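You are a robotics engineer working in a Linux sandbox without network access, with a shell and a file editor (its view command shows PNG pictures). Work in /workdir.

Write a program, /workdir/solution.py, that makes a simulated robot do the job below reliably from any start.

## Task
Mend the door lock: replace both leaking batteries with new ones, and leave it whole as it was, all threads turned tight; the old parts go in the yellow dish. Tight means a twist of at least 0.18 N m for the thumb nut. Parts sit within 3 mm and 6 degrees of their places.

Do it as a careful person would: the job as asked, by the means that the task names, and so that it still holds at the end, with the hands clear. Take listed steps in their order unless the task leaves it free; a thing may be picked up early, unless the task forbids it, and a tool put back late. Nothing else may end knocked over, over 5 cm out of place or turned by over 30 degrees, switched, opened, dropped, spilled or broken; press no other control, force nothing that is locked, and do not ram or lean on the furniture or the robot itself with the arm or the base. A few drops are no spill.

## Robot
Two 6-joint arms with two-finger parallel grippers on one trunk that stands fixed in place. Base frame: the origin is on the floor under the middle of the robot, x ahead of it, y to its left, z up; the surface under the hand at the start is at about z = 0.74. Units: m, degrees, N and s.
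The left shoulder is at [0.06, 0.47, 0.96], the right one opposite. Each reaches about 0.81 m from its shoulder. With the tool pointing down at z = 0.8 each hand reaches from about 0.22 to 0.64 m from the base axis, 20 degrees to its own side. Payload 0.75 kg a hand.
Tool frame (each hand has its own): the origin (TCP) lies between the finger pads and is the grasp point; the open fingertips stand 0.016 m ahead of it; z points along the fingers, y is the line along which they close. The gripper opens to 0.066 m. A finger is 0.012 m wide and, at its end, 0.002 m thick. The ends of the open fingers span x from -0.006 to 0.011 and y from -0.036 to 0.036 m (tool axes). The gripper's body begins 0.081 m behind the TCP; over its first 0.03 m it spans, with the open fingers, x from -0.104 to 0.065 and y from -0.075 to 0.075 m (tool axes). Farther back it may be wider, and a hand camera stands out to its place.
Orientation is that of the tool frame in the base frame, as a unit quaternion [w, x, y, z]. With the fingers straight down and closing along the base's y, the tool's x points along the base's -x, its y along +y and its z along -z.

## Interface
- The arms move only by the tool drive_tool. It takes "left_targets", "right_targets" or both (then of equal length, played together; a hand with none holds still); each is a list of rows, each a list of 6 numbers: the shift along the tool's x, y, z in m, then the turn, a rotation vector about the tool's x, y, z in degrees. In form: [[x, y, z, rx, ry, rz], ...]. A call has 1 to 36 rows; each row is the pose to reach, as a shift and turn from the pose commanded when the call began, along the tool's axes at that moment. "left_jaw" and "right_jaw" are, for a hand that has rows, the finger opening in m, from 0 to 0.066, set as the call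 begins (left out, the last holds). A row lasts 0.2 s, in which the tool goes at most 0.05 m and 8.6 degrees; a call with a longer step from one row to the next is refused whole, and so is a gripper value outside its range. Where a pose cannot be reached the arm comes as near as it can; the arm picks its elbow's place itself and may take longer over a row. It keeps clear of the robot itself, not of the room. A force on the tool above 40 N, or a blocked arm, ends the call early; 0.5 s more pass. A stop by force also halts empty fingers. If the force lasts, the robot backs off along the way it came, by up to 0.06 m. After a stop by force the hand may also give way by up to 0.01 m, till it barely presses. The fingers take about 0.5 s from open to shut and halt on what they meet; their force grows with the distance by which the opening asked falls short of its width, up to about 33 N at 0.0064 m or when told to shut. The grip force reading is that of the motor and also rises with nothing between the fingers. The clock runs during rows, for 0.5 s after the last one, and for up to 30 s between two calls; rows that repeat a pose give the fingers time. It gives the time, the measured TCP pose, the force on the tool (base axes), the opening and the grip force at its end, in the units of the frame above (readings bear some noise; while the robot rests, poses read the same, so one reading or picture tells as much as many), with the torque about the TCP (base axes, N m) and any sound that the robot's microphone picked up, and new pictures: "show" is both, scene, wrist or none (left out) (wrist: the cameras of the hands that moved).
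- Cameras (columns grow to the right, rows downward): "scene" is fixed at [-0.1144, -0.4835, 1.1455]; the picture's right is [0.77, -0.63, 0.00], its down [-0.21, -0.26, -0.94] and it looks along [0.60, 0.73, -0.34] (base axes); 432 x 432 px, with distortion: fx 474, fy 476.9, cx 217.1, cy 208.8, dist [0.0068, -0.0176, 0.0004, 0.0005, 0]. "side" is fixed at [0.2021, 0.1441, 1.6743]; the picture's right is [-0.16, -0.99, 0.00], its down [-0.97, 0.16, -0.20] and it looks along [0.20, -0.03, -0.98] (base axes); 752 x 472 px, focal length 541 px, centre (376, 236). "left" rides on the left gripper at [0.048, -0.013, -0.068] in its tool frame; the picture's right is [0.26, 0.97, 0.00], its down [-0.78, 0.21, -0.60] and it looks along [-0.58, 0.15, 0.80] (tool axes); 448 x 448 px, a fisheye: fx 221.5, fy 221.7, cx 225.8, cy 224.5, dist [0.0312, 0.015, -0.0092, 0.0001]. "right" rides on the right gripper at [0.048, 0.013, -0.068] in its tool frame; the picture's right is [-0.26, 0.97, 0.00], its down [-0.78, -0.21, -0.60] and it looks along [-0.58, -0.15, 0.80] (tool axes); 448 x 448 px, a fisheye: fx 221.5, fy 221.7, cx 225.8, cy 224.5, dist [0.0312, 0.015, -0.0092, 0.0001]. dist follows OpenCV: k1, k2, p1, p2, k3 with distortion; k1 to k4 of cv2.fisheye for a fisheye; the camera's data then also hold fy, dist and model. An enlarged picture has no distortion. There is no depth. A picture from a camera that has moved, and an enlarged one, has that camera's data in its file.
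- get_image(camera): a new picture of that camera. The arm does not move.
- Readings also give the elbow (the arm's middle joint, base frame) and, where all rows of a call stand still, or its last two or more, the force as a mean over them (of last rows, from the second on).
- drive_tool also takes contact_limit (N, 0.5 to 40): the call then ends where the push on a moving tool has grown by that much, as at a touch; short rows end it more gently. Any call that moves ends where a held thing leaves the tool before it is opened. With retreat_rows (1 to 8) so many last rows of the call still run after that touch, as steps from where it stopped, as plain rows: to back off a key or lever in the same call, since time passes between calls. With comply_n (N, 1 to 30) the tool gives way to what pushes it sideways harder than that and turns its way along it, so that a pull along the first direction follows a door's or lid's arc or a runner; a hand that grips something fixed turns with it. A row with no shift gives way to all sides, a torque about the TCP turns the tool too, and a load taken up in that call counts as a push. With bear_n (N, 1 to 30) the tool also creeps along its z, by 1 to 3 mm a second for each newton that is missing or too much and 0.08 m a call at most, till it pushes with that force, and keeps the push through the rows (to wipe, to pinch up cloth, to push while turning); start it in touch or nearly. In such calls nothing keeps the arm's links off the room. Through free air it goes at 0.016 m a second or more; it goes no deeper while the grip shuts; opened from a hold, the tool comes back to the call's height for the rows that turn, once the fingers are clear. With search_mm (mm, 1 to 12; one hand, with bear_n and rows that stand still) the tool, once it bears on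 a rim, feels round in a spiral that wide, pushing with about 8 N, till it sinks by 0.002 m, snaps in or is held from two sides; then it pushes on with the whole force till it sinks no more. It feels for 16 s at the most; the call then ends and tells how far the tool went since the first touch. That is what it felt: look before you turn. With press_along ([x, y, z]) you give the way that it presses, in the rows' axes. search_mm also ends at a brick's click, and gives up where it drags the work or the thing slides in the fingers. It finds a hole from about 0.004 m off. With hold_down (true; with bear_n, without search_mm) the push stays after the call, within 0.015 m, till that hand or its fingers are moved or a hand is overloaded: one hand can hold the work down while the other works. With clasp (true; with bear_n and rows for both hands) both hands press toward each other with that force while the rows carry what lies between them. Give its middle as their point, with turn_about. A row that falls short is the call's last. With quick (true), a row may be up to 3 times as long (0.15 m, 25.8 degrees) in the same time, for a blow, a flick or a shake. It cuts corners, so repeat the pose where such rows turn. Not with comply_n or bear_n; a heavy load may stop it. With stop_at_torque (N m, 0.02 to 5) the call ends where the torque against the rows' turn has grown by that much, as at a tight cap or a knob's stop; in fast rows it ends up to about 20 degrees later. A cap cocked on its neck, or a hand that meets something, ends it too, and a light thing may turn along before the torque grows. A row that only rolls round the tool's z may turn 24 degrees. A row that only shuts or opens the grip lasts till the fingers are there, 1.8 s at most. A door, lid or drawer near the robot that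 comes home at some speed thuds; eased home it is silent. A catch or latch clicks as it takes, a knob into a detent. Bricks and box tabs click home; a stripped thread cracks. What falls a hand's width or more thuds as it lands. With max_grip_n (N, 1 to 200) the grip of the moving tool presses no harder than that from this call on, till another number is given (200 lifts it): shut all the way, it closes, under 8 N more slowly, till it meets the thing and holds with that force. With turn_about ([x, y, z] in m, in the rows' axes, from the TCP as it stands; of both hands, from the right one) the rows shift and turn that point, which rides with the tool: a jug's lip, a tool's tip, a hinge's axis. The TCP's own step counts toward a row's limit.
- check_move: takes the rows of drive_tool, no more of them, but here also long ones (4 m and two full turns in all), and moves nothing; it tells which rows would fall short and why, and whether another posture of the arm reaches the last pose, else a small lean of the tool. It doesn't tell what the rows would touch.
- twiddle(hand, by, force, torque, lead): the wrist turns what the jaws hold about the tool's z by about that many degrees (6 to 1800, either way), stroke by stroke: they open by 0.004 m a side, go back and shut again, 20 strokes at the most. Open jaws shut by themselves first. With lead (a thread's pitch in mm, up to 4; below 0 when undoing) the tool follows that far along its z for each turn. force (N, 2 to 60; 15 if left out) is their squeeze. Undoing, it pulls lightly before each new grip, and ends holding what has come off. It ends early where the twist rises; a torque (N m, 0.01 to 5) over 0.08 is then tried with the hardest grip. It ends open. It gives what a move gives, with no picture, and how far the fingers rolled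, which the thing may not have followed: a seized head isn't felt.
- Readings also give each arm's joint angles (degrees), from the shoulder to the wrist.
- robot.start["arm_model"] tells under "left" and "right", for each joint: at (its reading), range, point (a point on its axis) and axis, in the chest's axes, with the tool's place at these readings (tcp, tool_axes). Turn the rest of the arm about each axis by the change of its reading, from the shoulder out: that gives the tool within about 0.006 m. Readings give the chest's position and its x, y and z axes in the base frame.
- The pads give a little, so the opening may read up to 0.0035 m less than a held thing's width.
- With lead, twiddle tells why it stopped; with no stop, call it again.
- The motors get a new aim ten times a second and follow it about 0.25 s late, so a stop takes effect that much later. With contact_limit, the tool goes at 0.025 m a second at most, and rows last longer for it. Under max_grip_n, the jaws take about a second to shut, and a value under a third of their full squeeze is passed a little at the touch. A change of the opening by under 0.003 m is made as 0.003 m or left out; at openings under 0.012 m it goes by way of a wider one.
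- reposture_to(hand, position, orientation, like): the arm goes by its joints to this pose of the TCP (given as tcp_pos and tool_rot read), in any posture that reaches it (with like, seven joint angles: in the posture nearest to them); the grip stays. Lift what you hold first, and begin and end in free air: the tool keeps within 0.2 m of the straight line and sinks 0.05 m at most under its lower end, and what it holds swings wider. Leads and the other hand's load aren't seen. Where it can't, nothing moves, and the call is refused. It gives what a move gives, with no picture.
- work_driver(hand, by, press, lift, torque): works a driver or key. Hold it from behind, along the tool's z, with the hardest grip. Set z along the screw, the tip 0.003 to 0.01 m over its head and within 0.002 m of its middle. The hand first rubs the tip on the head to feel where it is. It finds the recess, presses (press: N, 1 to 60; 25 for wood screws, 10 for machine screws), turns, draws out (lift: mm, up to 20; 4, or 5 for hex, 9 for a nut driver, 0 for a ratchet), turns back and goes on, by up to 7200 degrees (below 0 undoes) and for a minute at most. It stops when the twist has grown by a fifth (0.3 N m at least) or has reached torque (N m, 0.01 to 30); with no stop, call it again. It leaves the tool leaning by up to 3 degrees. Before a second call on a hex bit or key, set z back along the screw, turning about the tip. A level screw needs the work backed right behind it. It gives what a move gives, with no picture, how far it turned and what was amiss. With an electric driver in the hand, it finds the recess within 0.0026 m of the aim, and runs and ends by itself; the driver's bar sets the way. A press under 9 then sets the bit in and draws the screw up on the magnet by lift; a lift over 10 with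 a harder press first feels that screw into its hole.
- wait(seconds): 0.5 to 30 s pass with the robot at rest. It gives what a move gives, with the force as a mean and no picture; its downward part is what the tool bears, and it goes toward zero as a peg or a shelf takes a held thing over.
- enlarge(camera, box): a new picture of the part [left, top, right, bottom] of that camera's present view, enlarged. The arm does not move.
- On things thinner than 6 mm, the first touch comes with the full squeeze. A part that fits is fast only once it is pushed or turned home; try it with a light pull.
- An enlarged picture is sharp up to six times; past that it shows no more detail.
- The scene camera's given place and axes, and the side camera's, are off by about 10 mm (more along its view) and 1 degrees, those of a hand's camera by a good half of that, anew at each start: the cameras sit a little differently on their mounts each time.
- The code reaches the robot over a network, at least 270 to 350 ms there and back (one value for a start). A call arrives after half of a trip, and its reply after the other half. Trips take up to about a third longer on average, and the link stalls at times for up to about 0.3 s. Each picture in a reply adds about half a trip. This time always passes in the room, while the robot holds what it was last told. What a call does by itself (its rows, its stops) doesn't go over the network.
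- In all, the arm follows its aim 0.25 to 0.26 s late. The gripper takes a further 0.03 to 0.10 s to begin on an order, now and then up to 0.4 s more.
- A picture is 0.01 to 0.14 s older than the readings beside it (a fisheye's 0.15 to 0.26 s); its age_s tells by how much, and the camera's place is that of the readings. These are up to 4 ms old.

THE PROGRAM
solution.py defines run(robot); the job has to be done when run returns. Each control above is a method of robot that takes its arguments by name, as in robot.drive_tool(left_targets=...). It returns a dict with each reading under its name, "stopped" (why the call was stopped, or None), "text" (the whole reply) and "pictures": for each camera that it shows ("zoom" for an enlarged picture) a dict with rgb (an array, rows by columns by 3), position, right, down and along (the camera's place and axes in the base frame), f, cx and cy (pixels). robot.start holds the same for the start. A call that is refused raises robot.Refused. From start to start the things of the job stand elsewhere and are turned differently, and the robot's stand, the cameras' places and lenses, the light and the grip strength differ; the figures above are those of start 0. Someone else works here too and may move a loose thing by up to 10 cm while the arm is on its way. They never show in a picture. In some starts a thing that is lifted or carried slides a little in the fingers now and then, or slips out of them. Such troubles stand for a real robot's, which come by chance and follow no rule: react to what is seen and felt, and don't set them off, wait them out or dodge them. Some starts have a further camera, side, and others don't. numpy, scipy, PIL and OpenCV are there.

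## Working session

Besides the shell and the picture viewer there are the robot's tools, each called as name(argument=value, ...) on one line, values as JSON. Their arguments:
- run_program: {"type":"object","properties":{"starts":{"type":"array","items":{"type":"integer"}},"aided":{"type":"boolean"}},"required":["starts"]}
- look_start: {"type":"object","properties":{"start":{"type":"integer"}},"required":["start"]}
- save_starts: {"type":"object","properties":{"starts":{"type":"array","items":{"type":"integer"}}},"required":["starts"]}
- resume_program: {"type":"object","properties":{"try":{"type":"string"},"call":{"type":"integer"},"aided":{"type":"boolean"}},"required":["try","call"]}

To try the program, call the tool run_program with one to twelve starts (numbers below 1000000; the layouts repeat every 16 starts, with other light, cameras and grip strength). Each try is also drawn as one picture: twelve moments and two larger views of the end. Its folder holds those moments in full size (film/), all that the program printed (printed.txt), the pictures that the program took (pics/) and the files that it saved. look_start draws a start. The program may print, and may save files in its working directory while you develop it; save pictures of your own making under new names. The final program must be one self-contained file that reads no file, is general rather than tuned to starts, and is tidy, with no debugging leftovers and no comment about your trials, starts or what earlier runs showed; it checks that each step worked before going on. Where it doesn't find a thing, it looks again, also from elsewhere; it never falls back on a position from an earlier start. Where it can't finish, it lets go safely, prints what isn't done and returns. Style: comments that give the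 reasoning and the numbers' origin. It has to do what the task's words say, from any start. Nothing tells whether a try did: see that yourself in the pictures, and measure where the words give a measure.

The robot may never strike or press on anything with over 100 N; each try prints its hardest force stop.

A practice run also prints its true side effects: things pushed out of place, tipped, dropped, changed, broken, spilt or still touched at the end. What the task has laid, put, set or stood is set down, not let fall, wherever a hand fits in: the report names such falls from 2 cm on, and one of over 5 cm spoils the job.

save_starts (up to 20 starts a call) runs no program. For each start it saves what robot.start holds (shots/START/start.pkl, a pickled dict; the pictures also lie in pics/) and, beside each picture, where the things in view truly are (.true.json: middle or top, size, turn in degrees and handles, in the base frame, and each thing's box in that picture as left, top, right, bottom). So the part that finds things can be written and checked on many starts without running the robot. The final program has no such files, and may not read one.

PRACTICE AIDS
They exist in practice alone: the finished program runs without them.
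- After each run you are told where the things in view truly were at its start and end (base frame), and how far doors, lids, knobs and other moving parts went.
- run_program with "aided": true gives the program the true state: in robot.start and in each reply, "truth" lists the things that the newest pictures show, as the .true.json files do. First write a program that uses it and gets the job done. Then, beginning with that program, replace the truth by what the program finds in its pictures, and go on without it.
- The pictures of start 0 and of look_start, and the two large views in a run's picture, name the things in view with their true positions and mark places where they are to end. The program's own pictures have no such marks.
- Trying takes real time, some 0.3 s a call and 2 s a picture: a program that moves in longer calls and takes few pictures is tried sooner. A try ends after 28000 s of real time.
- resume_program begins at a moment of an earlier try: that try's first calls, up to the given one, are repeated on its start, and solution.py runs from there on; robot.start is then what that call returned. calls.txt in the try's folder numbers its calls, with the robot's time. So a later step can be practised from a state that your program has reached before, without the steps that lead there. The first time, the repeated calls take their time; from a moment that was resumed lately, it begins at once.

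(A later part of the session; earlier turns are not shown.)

```bash
cd /workdir; cat fin/a_head.py fin/b_vision.py
```

```text
"""Mend the door lock: change its two leaking cells for fresh ones and close it up again.

From its plate upward the lock holds two cells, an orange strap, a black cover and, on two studs, two brass thumb
nuts. The program lays nuts, cover and strap aside, puts the leaking cells in the yellow dish, builds the lock up
again round the fresh cells and turns both nuts tight.

The arms are soft and truly lie millimetres and degrees from their readings, while the parts leave about a millimetre
of play. So every grip and every fit is aimed through the hand's own camera: colours tell roughly where a thing lies,
a wire model fitted to the edges in the picture tells exactly, and one Kalman filter shares each result out between
the arm's errors, the camera's mount and the thing's place.

Units are m, degrees and N. A place or pose is a 4 x 4 matrix. Sizes of parts and fingers are as measured on them;
limits and tolerances of the robot are from its description.
"""
from collections import namedtuple
from contextlib import suppress
from functools import partial
from itertools import product
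from operator import itemgetter

import cv2
import numpy as np
from scipy.linalg import block_diag
from scipy.ndimage import gaussian_filter1d, maximum_filter1d
from scipy.spatial.transform import Rotation


class Trouble(Exception):
    """The job cannot go on."""


class Setback(Trouble):
    """A step has failed in a way that a fresh look and another try may put right."""


# ---------------------------------------------------------------------------------------------------------------------
# Geometry
# ---------------------------------------------------------------------------------------------------------------------

inv, norm = np.linalg.inv, np.linalg.norm
MM = 0.001
X, Y, Z = np.eye(3)


def rot(degrees):
    """The matrix of a rotation vector."""
    return Rotation.from_rotvec(np.radians(degrees)).as_matrix()


def rotvec(R):
    return np.degrees(Rotation.from_matrix(R[:3, :3]).as_rotvec())


def pose(R=None, p=(0, 0, 0)):
    T = np.eye(4)
    if R is not None:
        T[:3, :3] = R[:3, :3]
    T[:3, 3] = p
    return T


def shift(x=0.0, y=0.0, z=0.0):
    return pose(None, (x, y, z))


def spin(degrees):
    return pose(rot([0, 0, degrees]))


def apply(T, points):
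    return np.asarray(points, float) @ T[:3, :3].T + T[:3, 3]


def nudge(T, x):
    """T after a small shift and turn x along its own axes."""
    return T @ pose(rot(x[3:]), x[:3])


def gap(A, B):
    """The nudge that takes A to B."""
    D = inv(A) @ B
    return np.r_[D[:3, 3], rotvec(D)]


def unit(v):
    v = np.asarray(v, float)
    return v / np.maximum(norm(v, axis=-1, keepdims=True), 1e-12)


def heading(v):
    return np.degrees(np.arctan2(v[1], v[0]))


def wrap(degrees):
    return (degrees + 180) % 360 - 180


def angle(a, b):
    return np.degrees(np.arccos(np.clip(unit(a) @ unit(b), -1, 1)))


def turn_onto(a, b):
    """The shortest turn from direction a to direction b."""
    return rot(angle(a, b) * unit(np.cross(a, b)))


def level(T, up=Z):
    """T rolled about its x until its z is nearest to up. A cell is round, so its roll means nothing."""
    side = unit(np.cross(up, T[:3, 0]))
    return pose(np.c_[T[:3, 0], side, np.cross(T[:3, 0], side)], T[:3, 3])


def block(half, centre=(0, 0, 0), step=np.inf):
    """The corners of a box of these half sizes or, with a step, a grid of points through it."""
    sides = [np.linspace(-h, h, int(2 * h / step) + 2) if h else [0.0] for h in half]
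    return np.stack(np.meshgrid(*sides), -1).reshape(-1, 3) + centre


def cheapest(options, surcharge, limit=np.inf):
    """Of (cost, option) pairs the option whose cost and surcharge add up to the least, or None if none is under the
    limit. Surcharges are slow to work out, so only options that can still win get one."""
    best = None
    for cost, option in sorted(options, key=itemgetter(0)):
        if cost >= limit:
            break
        cost += surcharge(option)
        if cost < limit:
            best, limit = option, cost
    return best


# ---------------------------------------------------------------------------------------------------------------------
# The arms
# ---------------------------------------------------------------------------------------------------------------------

DOWN = pose(np.diag([-1.0, 1.0, -1.0]))  # fingers straight down, closing along the base's y
JOINTS = [0, 1, 3, 4, 5, 6]              # the third of the seven readings belongs to no joint of a six-joint arm

# The hand cameras' nominal places and axes (right, down, along) in the tool frame; the two are mirror images.
MOUNTS = {side: pose(Rotation.from_matrix([[0.256 * s, -0.7757, -0.5769],
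                                           [0.9667, 0.2054 * s, 0.1527 * s],
                                           [0.0, -0.5967, 0.8024]]).as_matrix(), (0.0475, -0.0128 * s, -0.0678))
          for side, s in (("left", 1), ("right", -1))}


class Chain:
    """An arm's kinematics in the base frame, from the model that the robot hands over."""

    def __init__(self, start, side):
        model, chest = start["arm_model"][side], np.array(start["chest position"])
        self.at = np.array(model["at"])[JOINTS]
        self.limits = np.array(model["range"])[JOINTS]
        self.points = np.array(model["point"])[JOINTS] + chest
        self.axes = unit(np.array(model["axis"])[JOINTS])
        axes = Rotation.from_matrix(np.array(model["tool_axes"]).T).as_matrix()
        self.tool = pose(axes, np.array(model["tcp"]) + chest)

    def forward(self, q):
        """The tool's pose at joint angles q, and its Jacobian (m and degrees for a degree)."""
        turns = rot(self.axes * (q - self.at)[:, None])
        T, axes, points = np.eye(4), np.zeros((6, 3)), np.zeros((6, 3))
        for i in range(6):
            axes[i], points[i] = T[:3, :3] @ self.axes[i], apply(T, self.points[i])
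            T = T @ pose(turns[i], self.points[i] - turns[i] @ self.points[i])
        T = T @ self.tool
        return T, np.vstack([np.radians(np.cross(axes, T[:3, 3] - points)).T, axes.T])

    def miss(self, T, q):
        """The shift and turn that the tool lacks of T, and the Jacobian."""
        now, J = self.forward(q)
        return np.r_[T[:3, 3] - now[:3, 3], rotvec(T[:3, :3] @ now[:3, :3].T)], J

    def solve(self, T, q):
        """Joint angles for T by Newton's method from q, or None. Steps of 20 degrees at most keep the posture."""
        q = np.array(q, float)
        for _ in range(40):
            miss, J = self.miss(T, q)
            if norm(miss[:3]) < 1e-6 and norm(miss[3:]) < 1e-3:
                return q
            step = np.linalg.lstsq(J, miss, rcond=None)[0]
            q += step * min(1.0, 20 / np.abs(step).max())
        return None

    def margin(self, q):
        return min((q - self.limits[:, 0]).min(), (self.limits[:, 1] - q).min())


class Arm:
    """One arm, steered by its joints, since that is where its errors sit.

    A joint is a spring with dry friction: it stands still anywhere within a dead band round its aim, and the load
    shifts that band. So a move leads each joint's aim by half the band the way that the joint is going, and band and
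    shift are learnt from where the joint comes to rest.

    q holds the joints' readings and aim what they were last told. The true angles are q + offsets, and mount is the
    camera's true place in the tool frame; the Scene keeps those two up to date.
    """

    # Half of each joint's dead band in degrees: its friction over its stiffness.
    HALF_PLAY = np.array([0.18, 1.1, 0.45, 0.14, 0.2, 0.18])

    def __init__(self, robot, side):
        self.robot, self.side = robot, side
        self.chain = Chain(robot.start, side)
        self.offsets, self.mount = np.zeros(6), MOUNTS[side]
        self.take(robot.start)
        self.aim = self.q.copy()
        self.band = np.c_[np.zeros(6), self.HALF_PLAY]  # for each joint: its shift and its half width
        self.doubt = np.array([np.diag([h ** 2, (0.2 * h) ** 2]) for h in self.HALF_PLAY])

    def take(self, reply):
        """Take over a reply's readings. Joint angles come rounded to 0.1 degrees, which is up to a millimetre at the
        tool; the tool's pose comes to 0.1 mm and sharpens them, each weighed by its rounding error."""
        w, x, y, z = reply[self.side + "_tool_rot"]
        T = pose(Rotation.from_quat([x, y, z, w]).as_matrix(), reply[self.side + "_tcp_pos"])
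        q = np.array(reply[self.side + "_joint angles"])[JOINTS]
        miss, J = self.chain.miss(T, q)
        weight = 1 / np.array([0.05 * MM] * 3 + [0.04] * 3)
        self.q = q + np.linalg.lstsq(np.vstack([J * weight[:, None], np.eye(6) / 0.03]),
                                     np.r_[miss * weight, np.zeros(6)], rcond=None)[0]
        self.width = reply[self.side + "_gripper_width"]
        self.twist = T[:3, 2] @ reply[self.side + "_moment"]
        self.reply = reply

    def tool_at(self, q):
        return self.chain.forward(q + self.offsets)[0]

    @property
    def tool(self):
        return self.tool_at(self.q)

    @property
    def camera(self):
        return self.tool @ self.mount

    @property
    def shoulder(self):
        return self.chain.points[1]

    def distance(self, points):
        """How far from the shoulder points lie, on the level."""
        return norm((points - self.shoulder)[..., :2], axis=-1)

    def outward(self, point):
        return unit((point - self.shoulder) * [1, 1, 0])

    def lean(self, point, degrees):
        """A turn about the point that tips the hand's body toward the shoulder, which lengthens the reach."""
        return shift(*point) @ pose(rot(degrees * np.cross(self.outward(point), Z))) @ shift(*-point)

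    def joints_for(self, T):
        """The readings at which the tool is truly at T, always with the elbow up and the hand down, or None."""
        seed = np.array([-heading(T[:3, 3] - self.shoulder), 25, 85, 0, 65, 0])
        seed[5] = -wrap(heading((inv(self.chain.forward(seed)[0]) @ T)[:2, 0]))
        q = self.chain.solve(T, seed)
        if q is None:
            return None
        q -= self.offsets
        q[5] = wrap(q[5])
        return q if self.chain.margin(q) > 0.7 else None

    def leeway(self, T):
        """The degrees that are left at T to the nearest joint limit. The wrist's roll keeps 10 more from its wrap."""
        q = self.joints_for(T)
        return -np.inf if q is None else min(self.chain.margin(q), 170 - abs(q[5]))

    def reaches(self, T):
        """Whether T is in reach, with room for the lead of the aims and for later corrections."""
        return self.leeway(T) > 4

    def drive(self, rows, aim, **options):
        """One call of the robot that ends at these aims. Tells whether it ran to its end."""
        self.take(self.robot.drive_tool(**{self.side + "_targets": rows}, **options))
        self.aim = aim
        if self.reply["stopped"]:
            # A stop sets the command to the measured pose, somewhere in the dead band.
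            self.aim = self.q + self.band[:, 0]
            self.doubt[:, 0, 0] += self.HALF_PLAY ** 2
        return not self.reply["stopped"]

    def send(self, aims, jaw=None, **options):
        """Drive through joint aims, given to the robot as steps of the tool from the last command."""
        last = self.chain.forward(self.aim)[0]
        if jaw is not None:
            options[self.side + "_jaw"] = float(jaw)
        return self.drive([gap(last, self.chain.forward(a)[0]).tolist() for a in aims], aims[-1], **options)

    def in_rows(self, start, path):
        """The path in steps safely under a row's 0.05 m and 8.6 degrees."""
        rows = []
        for a, b in zip([start] + path, path):
            step = gap(self.chain.forward(a)[0], self.chain.forward(b)[0])
            rows.extend(np.linspace(a, b, int(max(norm(step[:3]) / 0.04, norm(step[3:]) / 7.6)) + 2)[1:])
        return rows

    def follow(self, path, jaw=None, free=True, **options):
        """Take the joints along a path of readings. Tells whether nothing stopped them.

        In free air the aims end in the middle of their bands, so that the joints rest without strain. Against a thing
        (not free) the lead stays on as a push, and where the joints end says nothing about their friction."""
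        centre, half = self.band.T
        path = self.in_rows(self.q, path)
        start, way, aims = self.q, np.zeros(6), []
        for before, after in zip([start] + path[:-1], path):
            way = np.where(np.abs(after - before) > 0.02, np.sign(after - before), way)
            if not aims:
                aims.append(before + centre + way * half)  # take up the play first, so that all joints start together
            aims.append(after + centre + way * half)
        # The last aim is held for a row more, as the arm follows 0.25 s late.
        aims = self.in_rows(self.aim, aims + aims[-1:] + [path[-1] + centre] * free)
        for i in range(0, len(aims), 36):
            if not self.send(aims[i:i + 36], jaw, **options):
                return False
        if free:
            self.learn(path[-1] - self.q, way, norm((self.q - start)[:3]))
        return True

    def learn(self, miss, way, travelled):
        """A Kalman step for each joint that moved: it falls short by the error in shift + way * half width. The load,
        and with it the shift, changes with the posture, so the doubt grows with the degrees travelled."""
        for j in np.flatnonzero(way):
            P, h = self.doubt[j], np.array([1.0, way[j]])
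            P += np.diag([0.03, 0.01]) ** 2 * (1 + travelled ** 2) * self.HALF_PLAY[j] ** 2 + np.diag([0.04 ** 2, 0])
            gain = P @ h / (h @ P @ h + 0.1 ** 2)
            self.band[j] += gain * np.clip(miss[j], -1, 1)  # a miss of over a degree is a touch, not friction
            P -= np.outer(gain, h @ P)
        self.band[:, 1] = np.clip(self.band[:, 1], 0.4 * self.HALF_PLAY, 1.7 * self.HALF_PLAY)

    def line(self, T, step):
        """A path on which the TCP goes straight to T while the joints turn evenly, so the wrist never wraps."""
        goal = self.joints_for(T)
        if goal is None:
            raise Setback("a pose is out of the %s arm's reach" % self.side)
        here, turn = self.tool[:3, 3], np.abs(goal - self.q)[[0, 3, 4, 5]].sum()
        n = int(np.ceil(max(1, norm(T[:3, 3] - here) / step, turn / 7)))
        path = []
        for t in np.arange(1, n + 1) / n:
            q = self.q + self.offsets + t * (goal - self.q)
            straight = self.chain.solve(pose(self.chain.forward(q)[0], here + t * (T[:3, 3] - here)), q)
            path.append((q if straight is None else straight) - self.offsets)
        return path

    def move(self, T, step=0.03, **options):
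        """Go straight to T, by this step a row."""
        return self.follow(self.line(T, step), **options)

    def wrist_step(self, sideways):
        """A level shift of the TCP made by the two wrist joints alone. They have the least play, and the hand is so
< truncated lines 349-425 >
...is 1.5 medians).
        slopes = cv2.Sobel(cv2.blur(self.image @ LIGHT, (3, 3)), -1, 1, 0) / 8
        self.grain = max(0.15, 1.5 * np.median(np.abs(slopes)))
        self.focal = np.array([picture["f"], picture.get("fy", picture["f"])])
        self.centre = np.array([picture["cx"], picture["cy"]])
        self.fisheye = picture["dist"] if picture.get("model") == "fisheye" else None

    def project(self, P):
        if self.fisheye is None:
            return P[..., :2] / np.maximum(P[..., 2:], 1e-4) * self.focal + self.centre
        r = np.maximum(np.hypot(P[..., 0], P[..., 1]), 1e-9)
        t = np.arctan2(r, P[..., 2])
        bent = t * np.polyval([*self.fisheye[::-1], 1], t * t)
        return P[..., :2] * (bent / r)[..., None] * self.focal + self.centre

    def shows(self, P):
        """Which points lie 4 px inside the picture and within the 61 degrees of the axis that the fisheye fills."""
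        pixels = self.project(P)
        return ((pixels > 4) & (pixels < self.size - 5)).all(-1) & (P[..., 2] > 0.01) & (unit(P)[..., 2] > 0.48)

    def sample(self, pixels, soft=False):
        flat = pixels.reshape(len(pixels), -1, 2).astype(np.float32)
        colours = cv2.remap(self.soft if soft else self.image, flat, None, cv2.INTER_LINEAR,
                            borderMode=cv2.BORDER_REPLICATE)
        return colours.reshape(*pixels.shape[:-1], -1)


# An edge is kept as rows, one for each of its points, with these columns. Slack is how far the edge that shows may
# lie from the point, as on a chamfer, where the light decides which of its two borders stands out.
POINT, TANGENT, INWARD, TONE, WEIGHT, SLACK = slice(0, 3), slice(3, 6), slice(6, 9), slice(9, 12), 12, 13


def edge_rows(points, tangents, inward, tone, weight, slack):
    ones = np.ones((len(points), 1))
    return np.c_[points, unit(tangents) * ones, unit(inward) * ones, tone * ones, weight * ones, slack * ones]


def line_rows(a, b, inward, tone, weight, step=2 * MM, slack=0.0):
    """Points along a line, short of its ends, where other edges meet it."""
    n = int(np.clip(round(norm(b - a) / step), 2, 60))
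    t = (np.arange(n)[:, None] + 0.75) / (n + 0.5)
    return edge_rows(a + t * (b - a), b - a, inward, tone, weight, slack)


def ring_rows(centre, radius, tone, weight, slack=0.0):
    """Points round a level ring, some 2 mm apart."""
    t = np.linspace(0, 2 * np.pi, max(14, int(radius / (0.3 * MM))), endpoint=False)
    out = np.c_[np.cos(t), np.sin(t), 0 * t]
    return edge_rows(centre + radius * out, np.cross(Z, out), -out, tone, weight, slack)


def carry(T, rows):
    R = T[:3, :3]
    return np.c_[apply(T, rows[:, POINT]), rows[:, TANGENT] @ R.T, rows[:, INWARD] @ R.T, rows[:, TONE.start:]]


class Solid(namedtuple("Solid", "place planes half round tone weight", defaults=(None, False, None, 1.0))):
    """A convex body, bounded by planes (normal, distance). A box or a post with a tone also shows its outline."""

    def heights(self, points):
        return apply(inv(self.place), points) @ self.planes[:, :3].T - self.planes[:, 3]

    def hides(self, points, eye, grow):
        """Whether the line from a point to the eye is inside all planes before it leaves one."""
        a, b = self.heights(points) - grow, self.heights(eye) - grow
        t = a / np.where(a == b, 1e-12, a - b)
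        return np.where(a >= b, t, 0).max(1).clip(min=0) < np.where(a < b, t, 1).min(1).clip(max=1)

    def outline(self, eye):
        """The edges between a face that looks toward the eye and one that looks away."""
        eye, half, rows = apply(inv(self.place), eye), self.half, []

        def faces(point, normal):
            return ((eye - point) * normal).sum(-1) > 0

        if self.round:
            for end in (-Z, Z):
                rim = ring_rows(half[2] * end, half[0], self.tone, self.weight)
                rim = rim[faces(rim[:, POINT], -rim[:, INWARD]) != faces(rim[:, POINT], end)]
                rim[:, INWARD] = unit(rim[:, INWARD] - end)
                rows.append(rim)
            if norm(eye[:2]) > half[0]:
                for side in (-1, 1):
                    out = rot([0, 0, heading(eye) + side * np.degrees(np.arccos(half[0] / norm(eye[:2])))]) @ X
                    rows.append(line_rows(half * (out - Z), half * (out + Z), -out, self.tone, self.weight))
        else:
            for along, u, v in ((X, Y, Z), (Y, Z, X), (Z, X, Y)):
                for a, b in ((u, v), (u, -v), (-u, v), (-u, -v)):
                    if faces(half * a, a) != faces(half * b, b):
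                        ends = half * (a + b - along), half * (a + b + along)
                        rows.append(line_rows(*ends, -a - b, self.tone, self.weight))
        return carry(self.place, np.vstack(rows))


class Shape:
    """A wire model: edges to look for, and solids that hide edges and stand in the hand's way."""

    def __init__(self):
        self.rows, self.solids, self.outlined = [np.zeros((0, 14))], [], []

    def line(self, a, b, inward, tone=ANY, weight=1.0, **options):
        self.rows.append(line_rows(a, b, inward, tone, weight, **options))
        return self

    def ring(self, centre, radius, tone=ANY, weight=1.0, slack=0.0):
        self.rows.append(ring_rows(np.array(centre), radius, tone, weight, slack))
        return self

    def frame(self, centre, half_x, half_y, corner, tone=ANY, weight=1.0, **options):
        """A level rectangle without its rounded corners."""
        for along, across, a, b in ((X, Y, half_x, half_y), (Y, X, half_y, half_x)):
            for s in (-1, 1):
                middle, reach = centre + s * b * across, (a - corner) * along
                self.line(middle - reach, middle + reach, -s * across, tone, weight, **options)
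        return self

    def solid(self, solid):
        self.solids.append(solid)
        if solid.tone is not None:
            self.outlined.append(solid)
        return self

    def box(self, centre, half, tone=None):
        planes = np.c_[np.r_[np.eye(3), -np.eye(3)], np.tile(half, 2)]
        return self.solid(Solid(shift(*centre), planes, np.array(half), False, tone))

    def basin(self, half, wall, tone):
        """The outline of a box, but only its four walls are solid."""
        self.outlined += Shape().box((0, 0, 0), half, tone).solids
        for side in (X, -X, Y, -Y):
            self.box(side * (np.array(half) - wall / 2), np.where(side, wall / 2, half))
        return self

    def post(self, x, y, foot, top, radius, tone=None, weight=1.0):
        """An upright cylinder; as a solid it is a prism of 24 sides that just stays inside its outline."""
        t, half = np.arange(24) * np.pi / 12, np.array([radius, radius, (top - foot) / 2])
        planes = np.r_[np.c_[np.cos(t), np.sin(t), 0 * t, np.full(24, 0.995 * radius)], [[*Z, half[2]], [*-Z, half[2]]]]
        return self.solid(Solid(shift(x, y, (foot + top) / 2), planes, half, True, tone, weight))

    def wedge(self, *faces):
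        """A solid between faces, each given by a point and its outward normal."""
        planes = np.array([[*unit(normal), unit(normal) @ point] for point, normal in faces])
        return self.solid(Solid(np.eye(4), planes))

    def add(self, other, place=np.eye(4), edges=True):
        self.solids += [solid._replace(place=place @ solid.place) for solid in other.solids]
        if edges:
            self.rows += [carry(place, rows) for rows in other.rows]
            self.outlined += [solid._replace(place=place @ solid.place) for solid in other.outlined]
        return self

    def hides(self, points, eye, grow):
        hidden = np.zeros(len(points), bool)
        for solid in self.solids:
            hidden |= solid.hides(points, eye, grow)
        return hidden

    def edges(self, eye):
        """The edge points that the eye sees. The solids shrink a little, so as not to hide their own edges."""
        rows = np.vstack(self.rows + [solid.outline(eye) for solid in self.outlined])
        return rows[~self.hides(rows[:, POINT], eye, -0.2 * MM)]


class Obstacles:
    """A shape's solids, stacked so that many points are tested at once."""

    def __init__(self, shape):
        planes = [(solid.planes * [1, 1, 1, -1]) @ inv(solid.place) for solid in shape.solids]
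        self.planes, self.firsts = np.vstack(planes), np.cumsum([0] + [len(p) for p in planes[:-1]])

    def clearance(self, points):
        """How far each point stands out from the nearest solid; near a corner it errs on the safe side."""
        heights = self.planes[:, :3] @ points.T + self.planes[:, 3:]
        return np.maximum.reduceat(heights, self.firsts).min(0)


class Sketch:
    """A shape at place T as the picture should show it, without what the blind shape hides: its edge points in
    pixels, their inward normals, and how they move with a nudge of the place."""

    def __init__(self, view, shape, T, blind):
        rows = shape.edges(inv(T)[:3, 3])
        P = apply(T, rows[:, POINT])
        rows = rows[view.shows(P) & ~blind.hides(P, np.zeros(3), 0.7 * MM)]
        self.pixels, self.tones, self.weights = view.project(apply(T, rows[:, POINT])), rows[:, TONE], rows[:, WEIGHT]

        def towards(way):
            return (view.project(apply(T, rows[:, POINT] + 1e-5 * way)) - self.pixels) / 1e-5

        normals, inward = unit(towards(rows[:, TANGENT]))[:, ::-1] * [1, -1], towards(rows[:, INWARD])
        self.normals = normals * np.where((inward * normals).sum(1) < 0, -1, 1)[:, None]
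        self.slack = rows[:, SLACK] * norm(inward, axis=1)
        G = np.stack([towards(axis) for axis in np.eye(3)], 2)
        self.motion = np.concatenate([G, np.radians(np.cross(rows[:, None, POINT], G))], 2)


def toned(slopes, tones):
    return np.where(tones.any(-1), (slopes * tones).sum(-1), np.abs(slopes @ LIGHT))


def edge_candidates(view, sketch, reach):
    """For each point of the sketch, the six strongest edges within reach px along its normal: their offsets, and
    their merits from 0 to 1. An edge counts from three times the grain on; beyond that its strength matters little,
    since a shadow may well be stronger than the true edge."""
    s = np.arange(-reach - 2, reach + 2.01, 0.5)
    across, along = sketch.normals[:, None, None], sketch.normals[:, None, None, ::-1] * [1, -1]
    grid = sketch.pixels[:, None, None] + s[:, None, None] * across + np.arange(-2, 3)[:, None] * along
    strips = view.sample(grid).mean(2)
    g = toned(2 * gaussian_filter1d(strips, 1.5, axis=1, order=1, mode="nearest"), sketch.tones[:, None])
    left, mid, right = g[:, :-2], g[:, 1:-1], g[:, 2:]
    peaks = np.where((mid >= left) & (mid > right) & (mid > 0), mid, 0)
    best = np.argsort(-peaks, axis=1)[:, :6]
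    strength, slant, bend = (np.take_along_axis(a, best, 1) for a in (peaks, left - right, left - 2 * mid + right))
    offset = s[1:-1][best] + 0.25 * slant / np.minimum(bend, -1e-6)  # the top of a parabola through three samples
    clear = strength ** 2 / (strength ** 2 + (3 * view.grain) ** 2)
    return np.clip(offset, -reach - 2, reach + 2), clear ** 2 * (strength / np.maximum(strength[:, :1], 1e-6)) ** 0.35


# A fit's information is the inverse covariance that the picture alone gives to a nudge of the place, and its share
# is the part of the count edge points in view that found an edge. A thing in plain view reaches a share of 0.7 to 1,
# and a model on chance edges stays under 0.5, unless it has so few points that it fits anywhere.
Fit = namedtuple("Fit", "place information share count")
FEWEST = 16


def fit(view, shape, blind, guess, covariance, start):
    """Draw the shape from start onto the nearest edges, held by the guess as firmly as its covariance says.

    Each point believes in its candidates by merit and nearness, or in none (0.15), and the nearness narrows step by
    step. A seventh unknown takes up the half pixel by which blur moves all bright-to-dark edges alike."""
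    prior, T = block_diag(inv(covariance), 1 / 0.5 ** 2), start
    for reach in (6, 4, 2):
        sketch = Sketch(view, shape, T, blind)
        if len(sketch.pixels) < FEWEST:
            return Fit(guess, np.zeros((6, 6)), 0.0, 0)
        offsets, merit = edge_candidates(view, sketch, reach + int(sketch.slack.max()))
        J = np.c_[np.einsum("nij,ni->nj", sketch.motion, sketch.normals), sketch.tones.any(1)]
        x, away = np.zeros(7), np.r_[gap(guess, T), 0]
        for sigma in np.geomspace(reach / 2, max(0.5, reach / 5), 6):
            miss, variance = offsets - (J @ x)[:, None], sigma ** 2 + sketch.slack ** 2
            belief = merit * np.exp(-0.5 * miss ** 2 / variance[:, None])
            belief *= (sketch.weights / (belief.sum(1) + 0.15) / (variance + 1))[:, None]
            H = J.T @ (J * belief.sum(1)[:, None])
            x += np.linalg.solve(H + prior, J.T @ (belief * miss).sum(1) - prior @ (away + x))
        T = nudge(T, x[:6])
    found = (merit * (np.abs(offsets - (J @ x)[:, None]) < 1.2 + sketch.slack[:, None])).max(1)
    information = H[:6, :6] - np.outer(H[:6, 6], H[6, :6]) / (H[6, 6] + prior[6, 6])
    return Fit(T, information, float(np.average(found, weights=sketch.weights)), len(found))


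def search(view, shape, blind, guess, covariance):
    """The best fit anywhere within the guess's covariance.

    A fit reaches only 6 px, so places are drawn at random and rated on the softened picture, twice more round the
    best 40. The guess and the three best places that lie over 5 px apart are then fitted."""
    sketch = Sketch(view, shape, guess, blind)
    if len(sketch.pixels) < FEWEST:
        return Fit(guess, np.zeros((6, 6)), 0.0, 0)
    some = slice(None, None, len(sketch.pixels) // 160 + 1)
    random, root = np.random.default_rng(0), np.linalg.cholesky(covariance)
    x = 1.2 * random.normal(size=(2500, 6)) @ root.T
    for narrower in (0.3, 0.12, 0):
        moves = np.einsum("nij,kj->kni", sketch.motion[some], x)
        inside, outside = (view.sample(sketch.pixels[some] + moves + s * sketch.normals[some], True) for s in (3, -3))
        g = np.maximum(toned(inside - outside, sketch.tones[some]), 0)
        order = np.argsort(-(g / (g + 15)) @ sketch.weights[some])  # steps over 15 grey levels count much alike
        x, moves = x[order], moves[order]
        if narrower:
            x = np.vstack([x[:40], np.repeat(x[:40], 20, 0) + narrower * random.normal(size=(800, 6)) @ root.T])
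    starts = [guess]
    while len(x) and len(starts) < 4:
        starts.append(nudge(guess, x[0]))
        other = np.sqrt(((moves - moves[0]) ** 2).sum(2).mean(1)) > 5
        x, moves = x[other], moves[other]

    def worth(found):
        """Five deviations from the guess have to earn a tenth more share."""
        away = gap(guess, found.place)
        return found.share - 0.004 * away @ np.linalg.solve(covariance, away)

    return max((fit(view, shape, blind, guess, covariance, T) for T in starts), key=worth)
```

```bash
cd /workdir; sed -n 338,402p fin/a_head.py; sed -n 1,30p fin/b_vision.py
```

```text
            q = self.q + self.offsets + t * (goal - self.q)
            straight = self.chain.solve(pose(self.chain.forward(q)[0], here + t * (T[:3, 3] - here)), q)
            path.append((q if straight is None else straight) - self.offsets)
        return path

    def move(self, T, step=0.03, **options):
        """Go straight to T, by this step a row."""
        return self.follow(self.line(T, step), **options)

    def wrist_step(self, sideways):
        """A level shift of the TCP made by the two wrist joints alone. They have the least play, and the hand is so
        long that a millimetre tilts it by under half a degree."""
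        step = np.zeros(6)
        step[3:5] = np.linalg.solve(self.chain.forward(self.q)[1][:2, 3:5], sideways[:2])
        return step

    def settle(self, T, within):
        """Come to T within this much sideways: with the whole arm as near as its friction allows, then by the wrist."""
        for attempt in range(6):
            miss = T[:3, 3] - self.tool[:3, 3]
            upright = attempt > 2 or abs(miss[2]) < 1.6 * MM and norm(gap(self.tool, T)[3:]) < 0.8
            if upright and norm(miss[:2]) < within:
                return
            if upright and norm(miss[:2]) < (2.5 + 0.5 * attempt) * MM:
                self.follow([self.q + self.wrist_step(miss)])
            else:
                self.move(T)

    def lower(self, T):
        """Go slowly along the fingers to T. Tells whether they got there; 3 mm short is more than friction explains."""
        for _ in range(3):
            if not self.move(T, 0.005):
                return False
            if gap(T, self.tool)[2] > -0.8 * MM:
                break
        return gap(T, self.tool)[2] > -3 * MM

    def wiggle(self, radius):
        """Three circles that widen and close again, with the push kept on, for a part that stands on a rim."""
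        spiral = [radius * np.sin(np.pi * t) * rot([0, 0, 1080 * t]) @ X for t in np.linspace(0, 1, 30)]
        self.send([self.aim + self.wrist_step(point) for point in spiral])

    def jaws(self, opening):
        """Set the opening and stand for four rows: the fingers need 0.5 s and may begin 0.5 s late."""
        self.send([self.aim] * 4, opening)

    def roll(self, to, rate=22, **options):
        """Turn the last joint alone to this angle, by rate degrees a row (24 are allowed). It turns against the
        tool's z. Tells whether it got there."""
        n = max(1, int(np.ceil(abs(to - self.aim[5]) / rate)))
        for wrists in np.array_split(np.linspace(self.aim[5], to, n + 1)[1:], (n + 35) // 36):
            rows = [[0, 0, 0, 0, 0, self.aim[5] - wrist] for wrist in wrists]
            if not self.drive(rows, np.r_[self.aim[:5], wrists[-1]], **options):
                return False
        return True

    def settled_twist(self):
        """The torque about the fingers at rest, as a mean of three readings against their noise."""
        twists = []
        for _ in range(3):
            self.take(self.robot.wait(seconds=0.5))
            twists.append(self.twist)
        return np.mean(twists)


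# ---------------------------------------------------------------------------------------------------------------------
# Pictures and wire models
# ---------------------------------------------------------------------------------------------------------------------

# Tones: weights of red, green and blue whose sum rises on going across an edge into the thing. With ANY, a step of
# brightness either way counts.
ANY = np.zeros(3)
LIGHT = np.array([0.58, 0.58, 0.58])
WARM = np.array([0.7, 0.3, -1.0])
RED = np.array([1.0, -1.3, 0.3])
BLUE = np.array([-0.8, -0.2, 1.0])
ORANGE = np.array([1.0, -0.2, -0.8])
GREY = np.array([0.3, -2.4, 1.6])  # against the green bench


class View:
    """A picture and its lens. Points are given in the camera's frame."""

    def __init__(self, picture):
        self.image = picture["rgb"].astype(np.float32)
        self.soft = cv2.GaussianBlur(self.image, (0, 0), 1.5)
        self.size = np.array(self.image.shape[1::-1])
        # Most of a picture is plain, so the median slope is that of its grain (a deviation is 1.5 medians).
        slopes = cv2.Sobel(cv2.blur(self.image @ LIGHT, (3, 3)), -1, 1, 0) / 8
        self.grain = max(0.15, 1.5 * np.median(np.abs(slopes)))
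        self.focal = np.array([picture["f"], picture.get("fy", picture["f"])])
        self.centre = np.array([picture["cx"], picture["cy"]])
        self.fisheye = picture["dist"] if picture.get("model") == "fisheye" else None

    def project(self, P):
```

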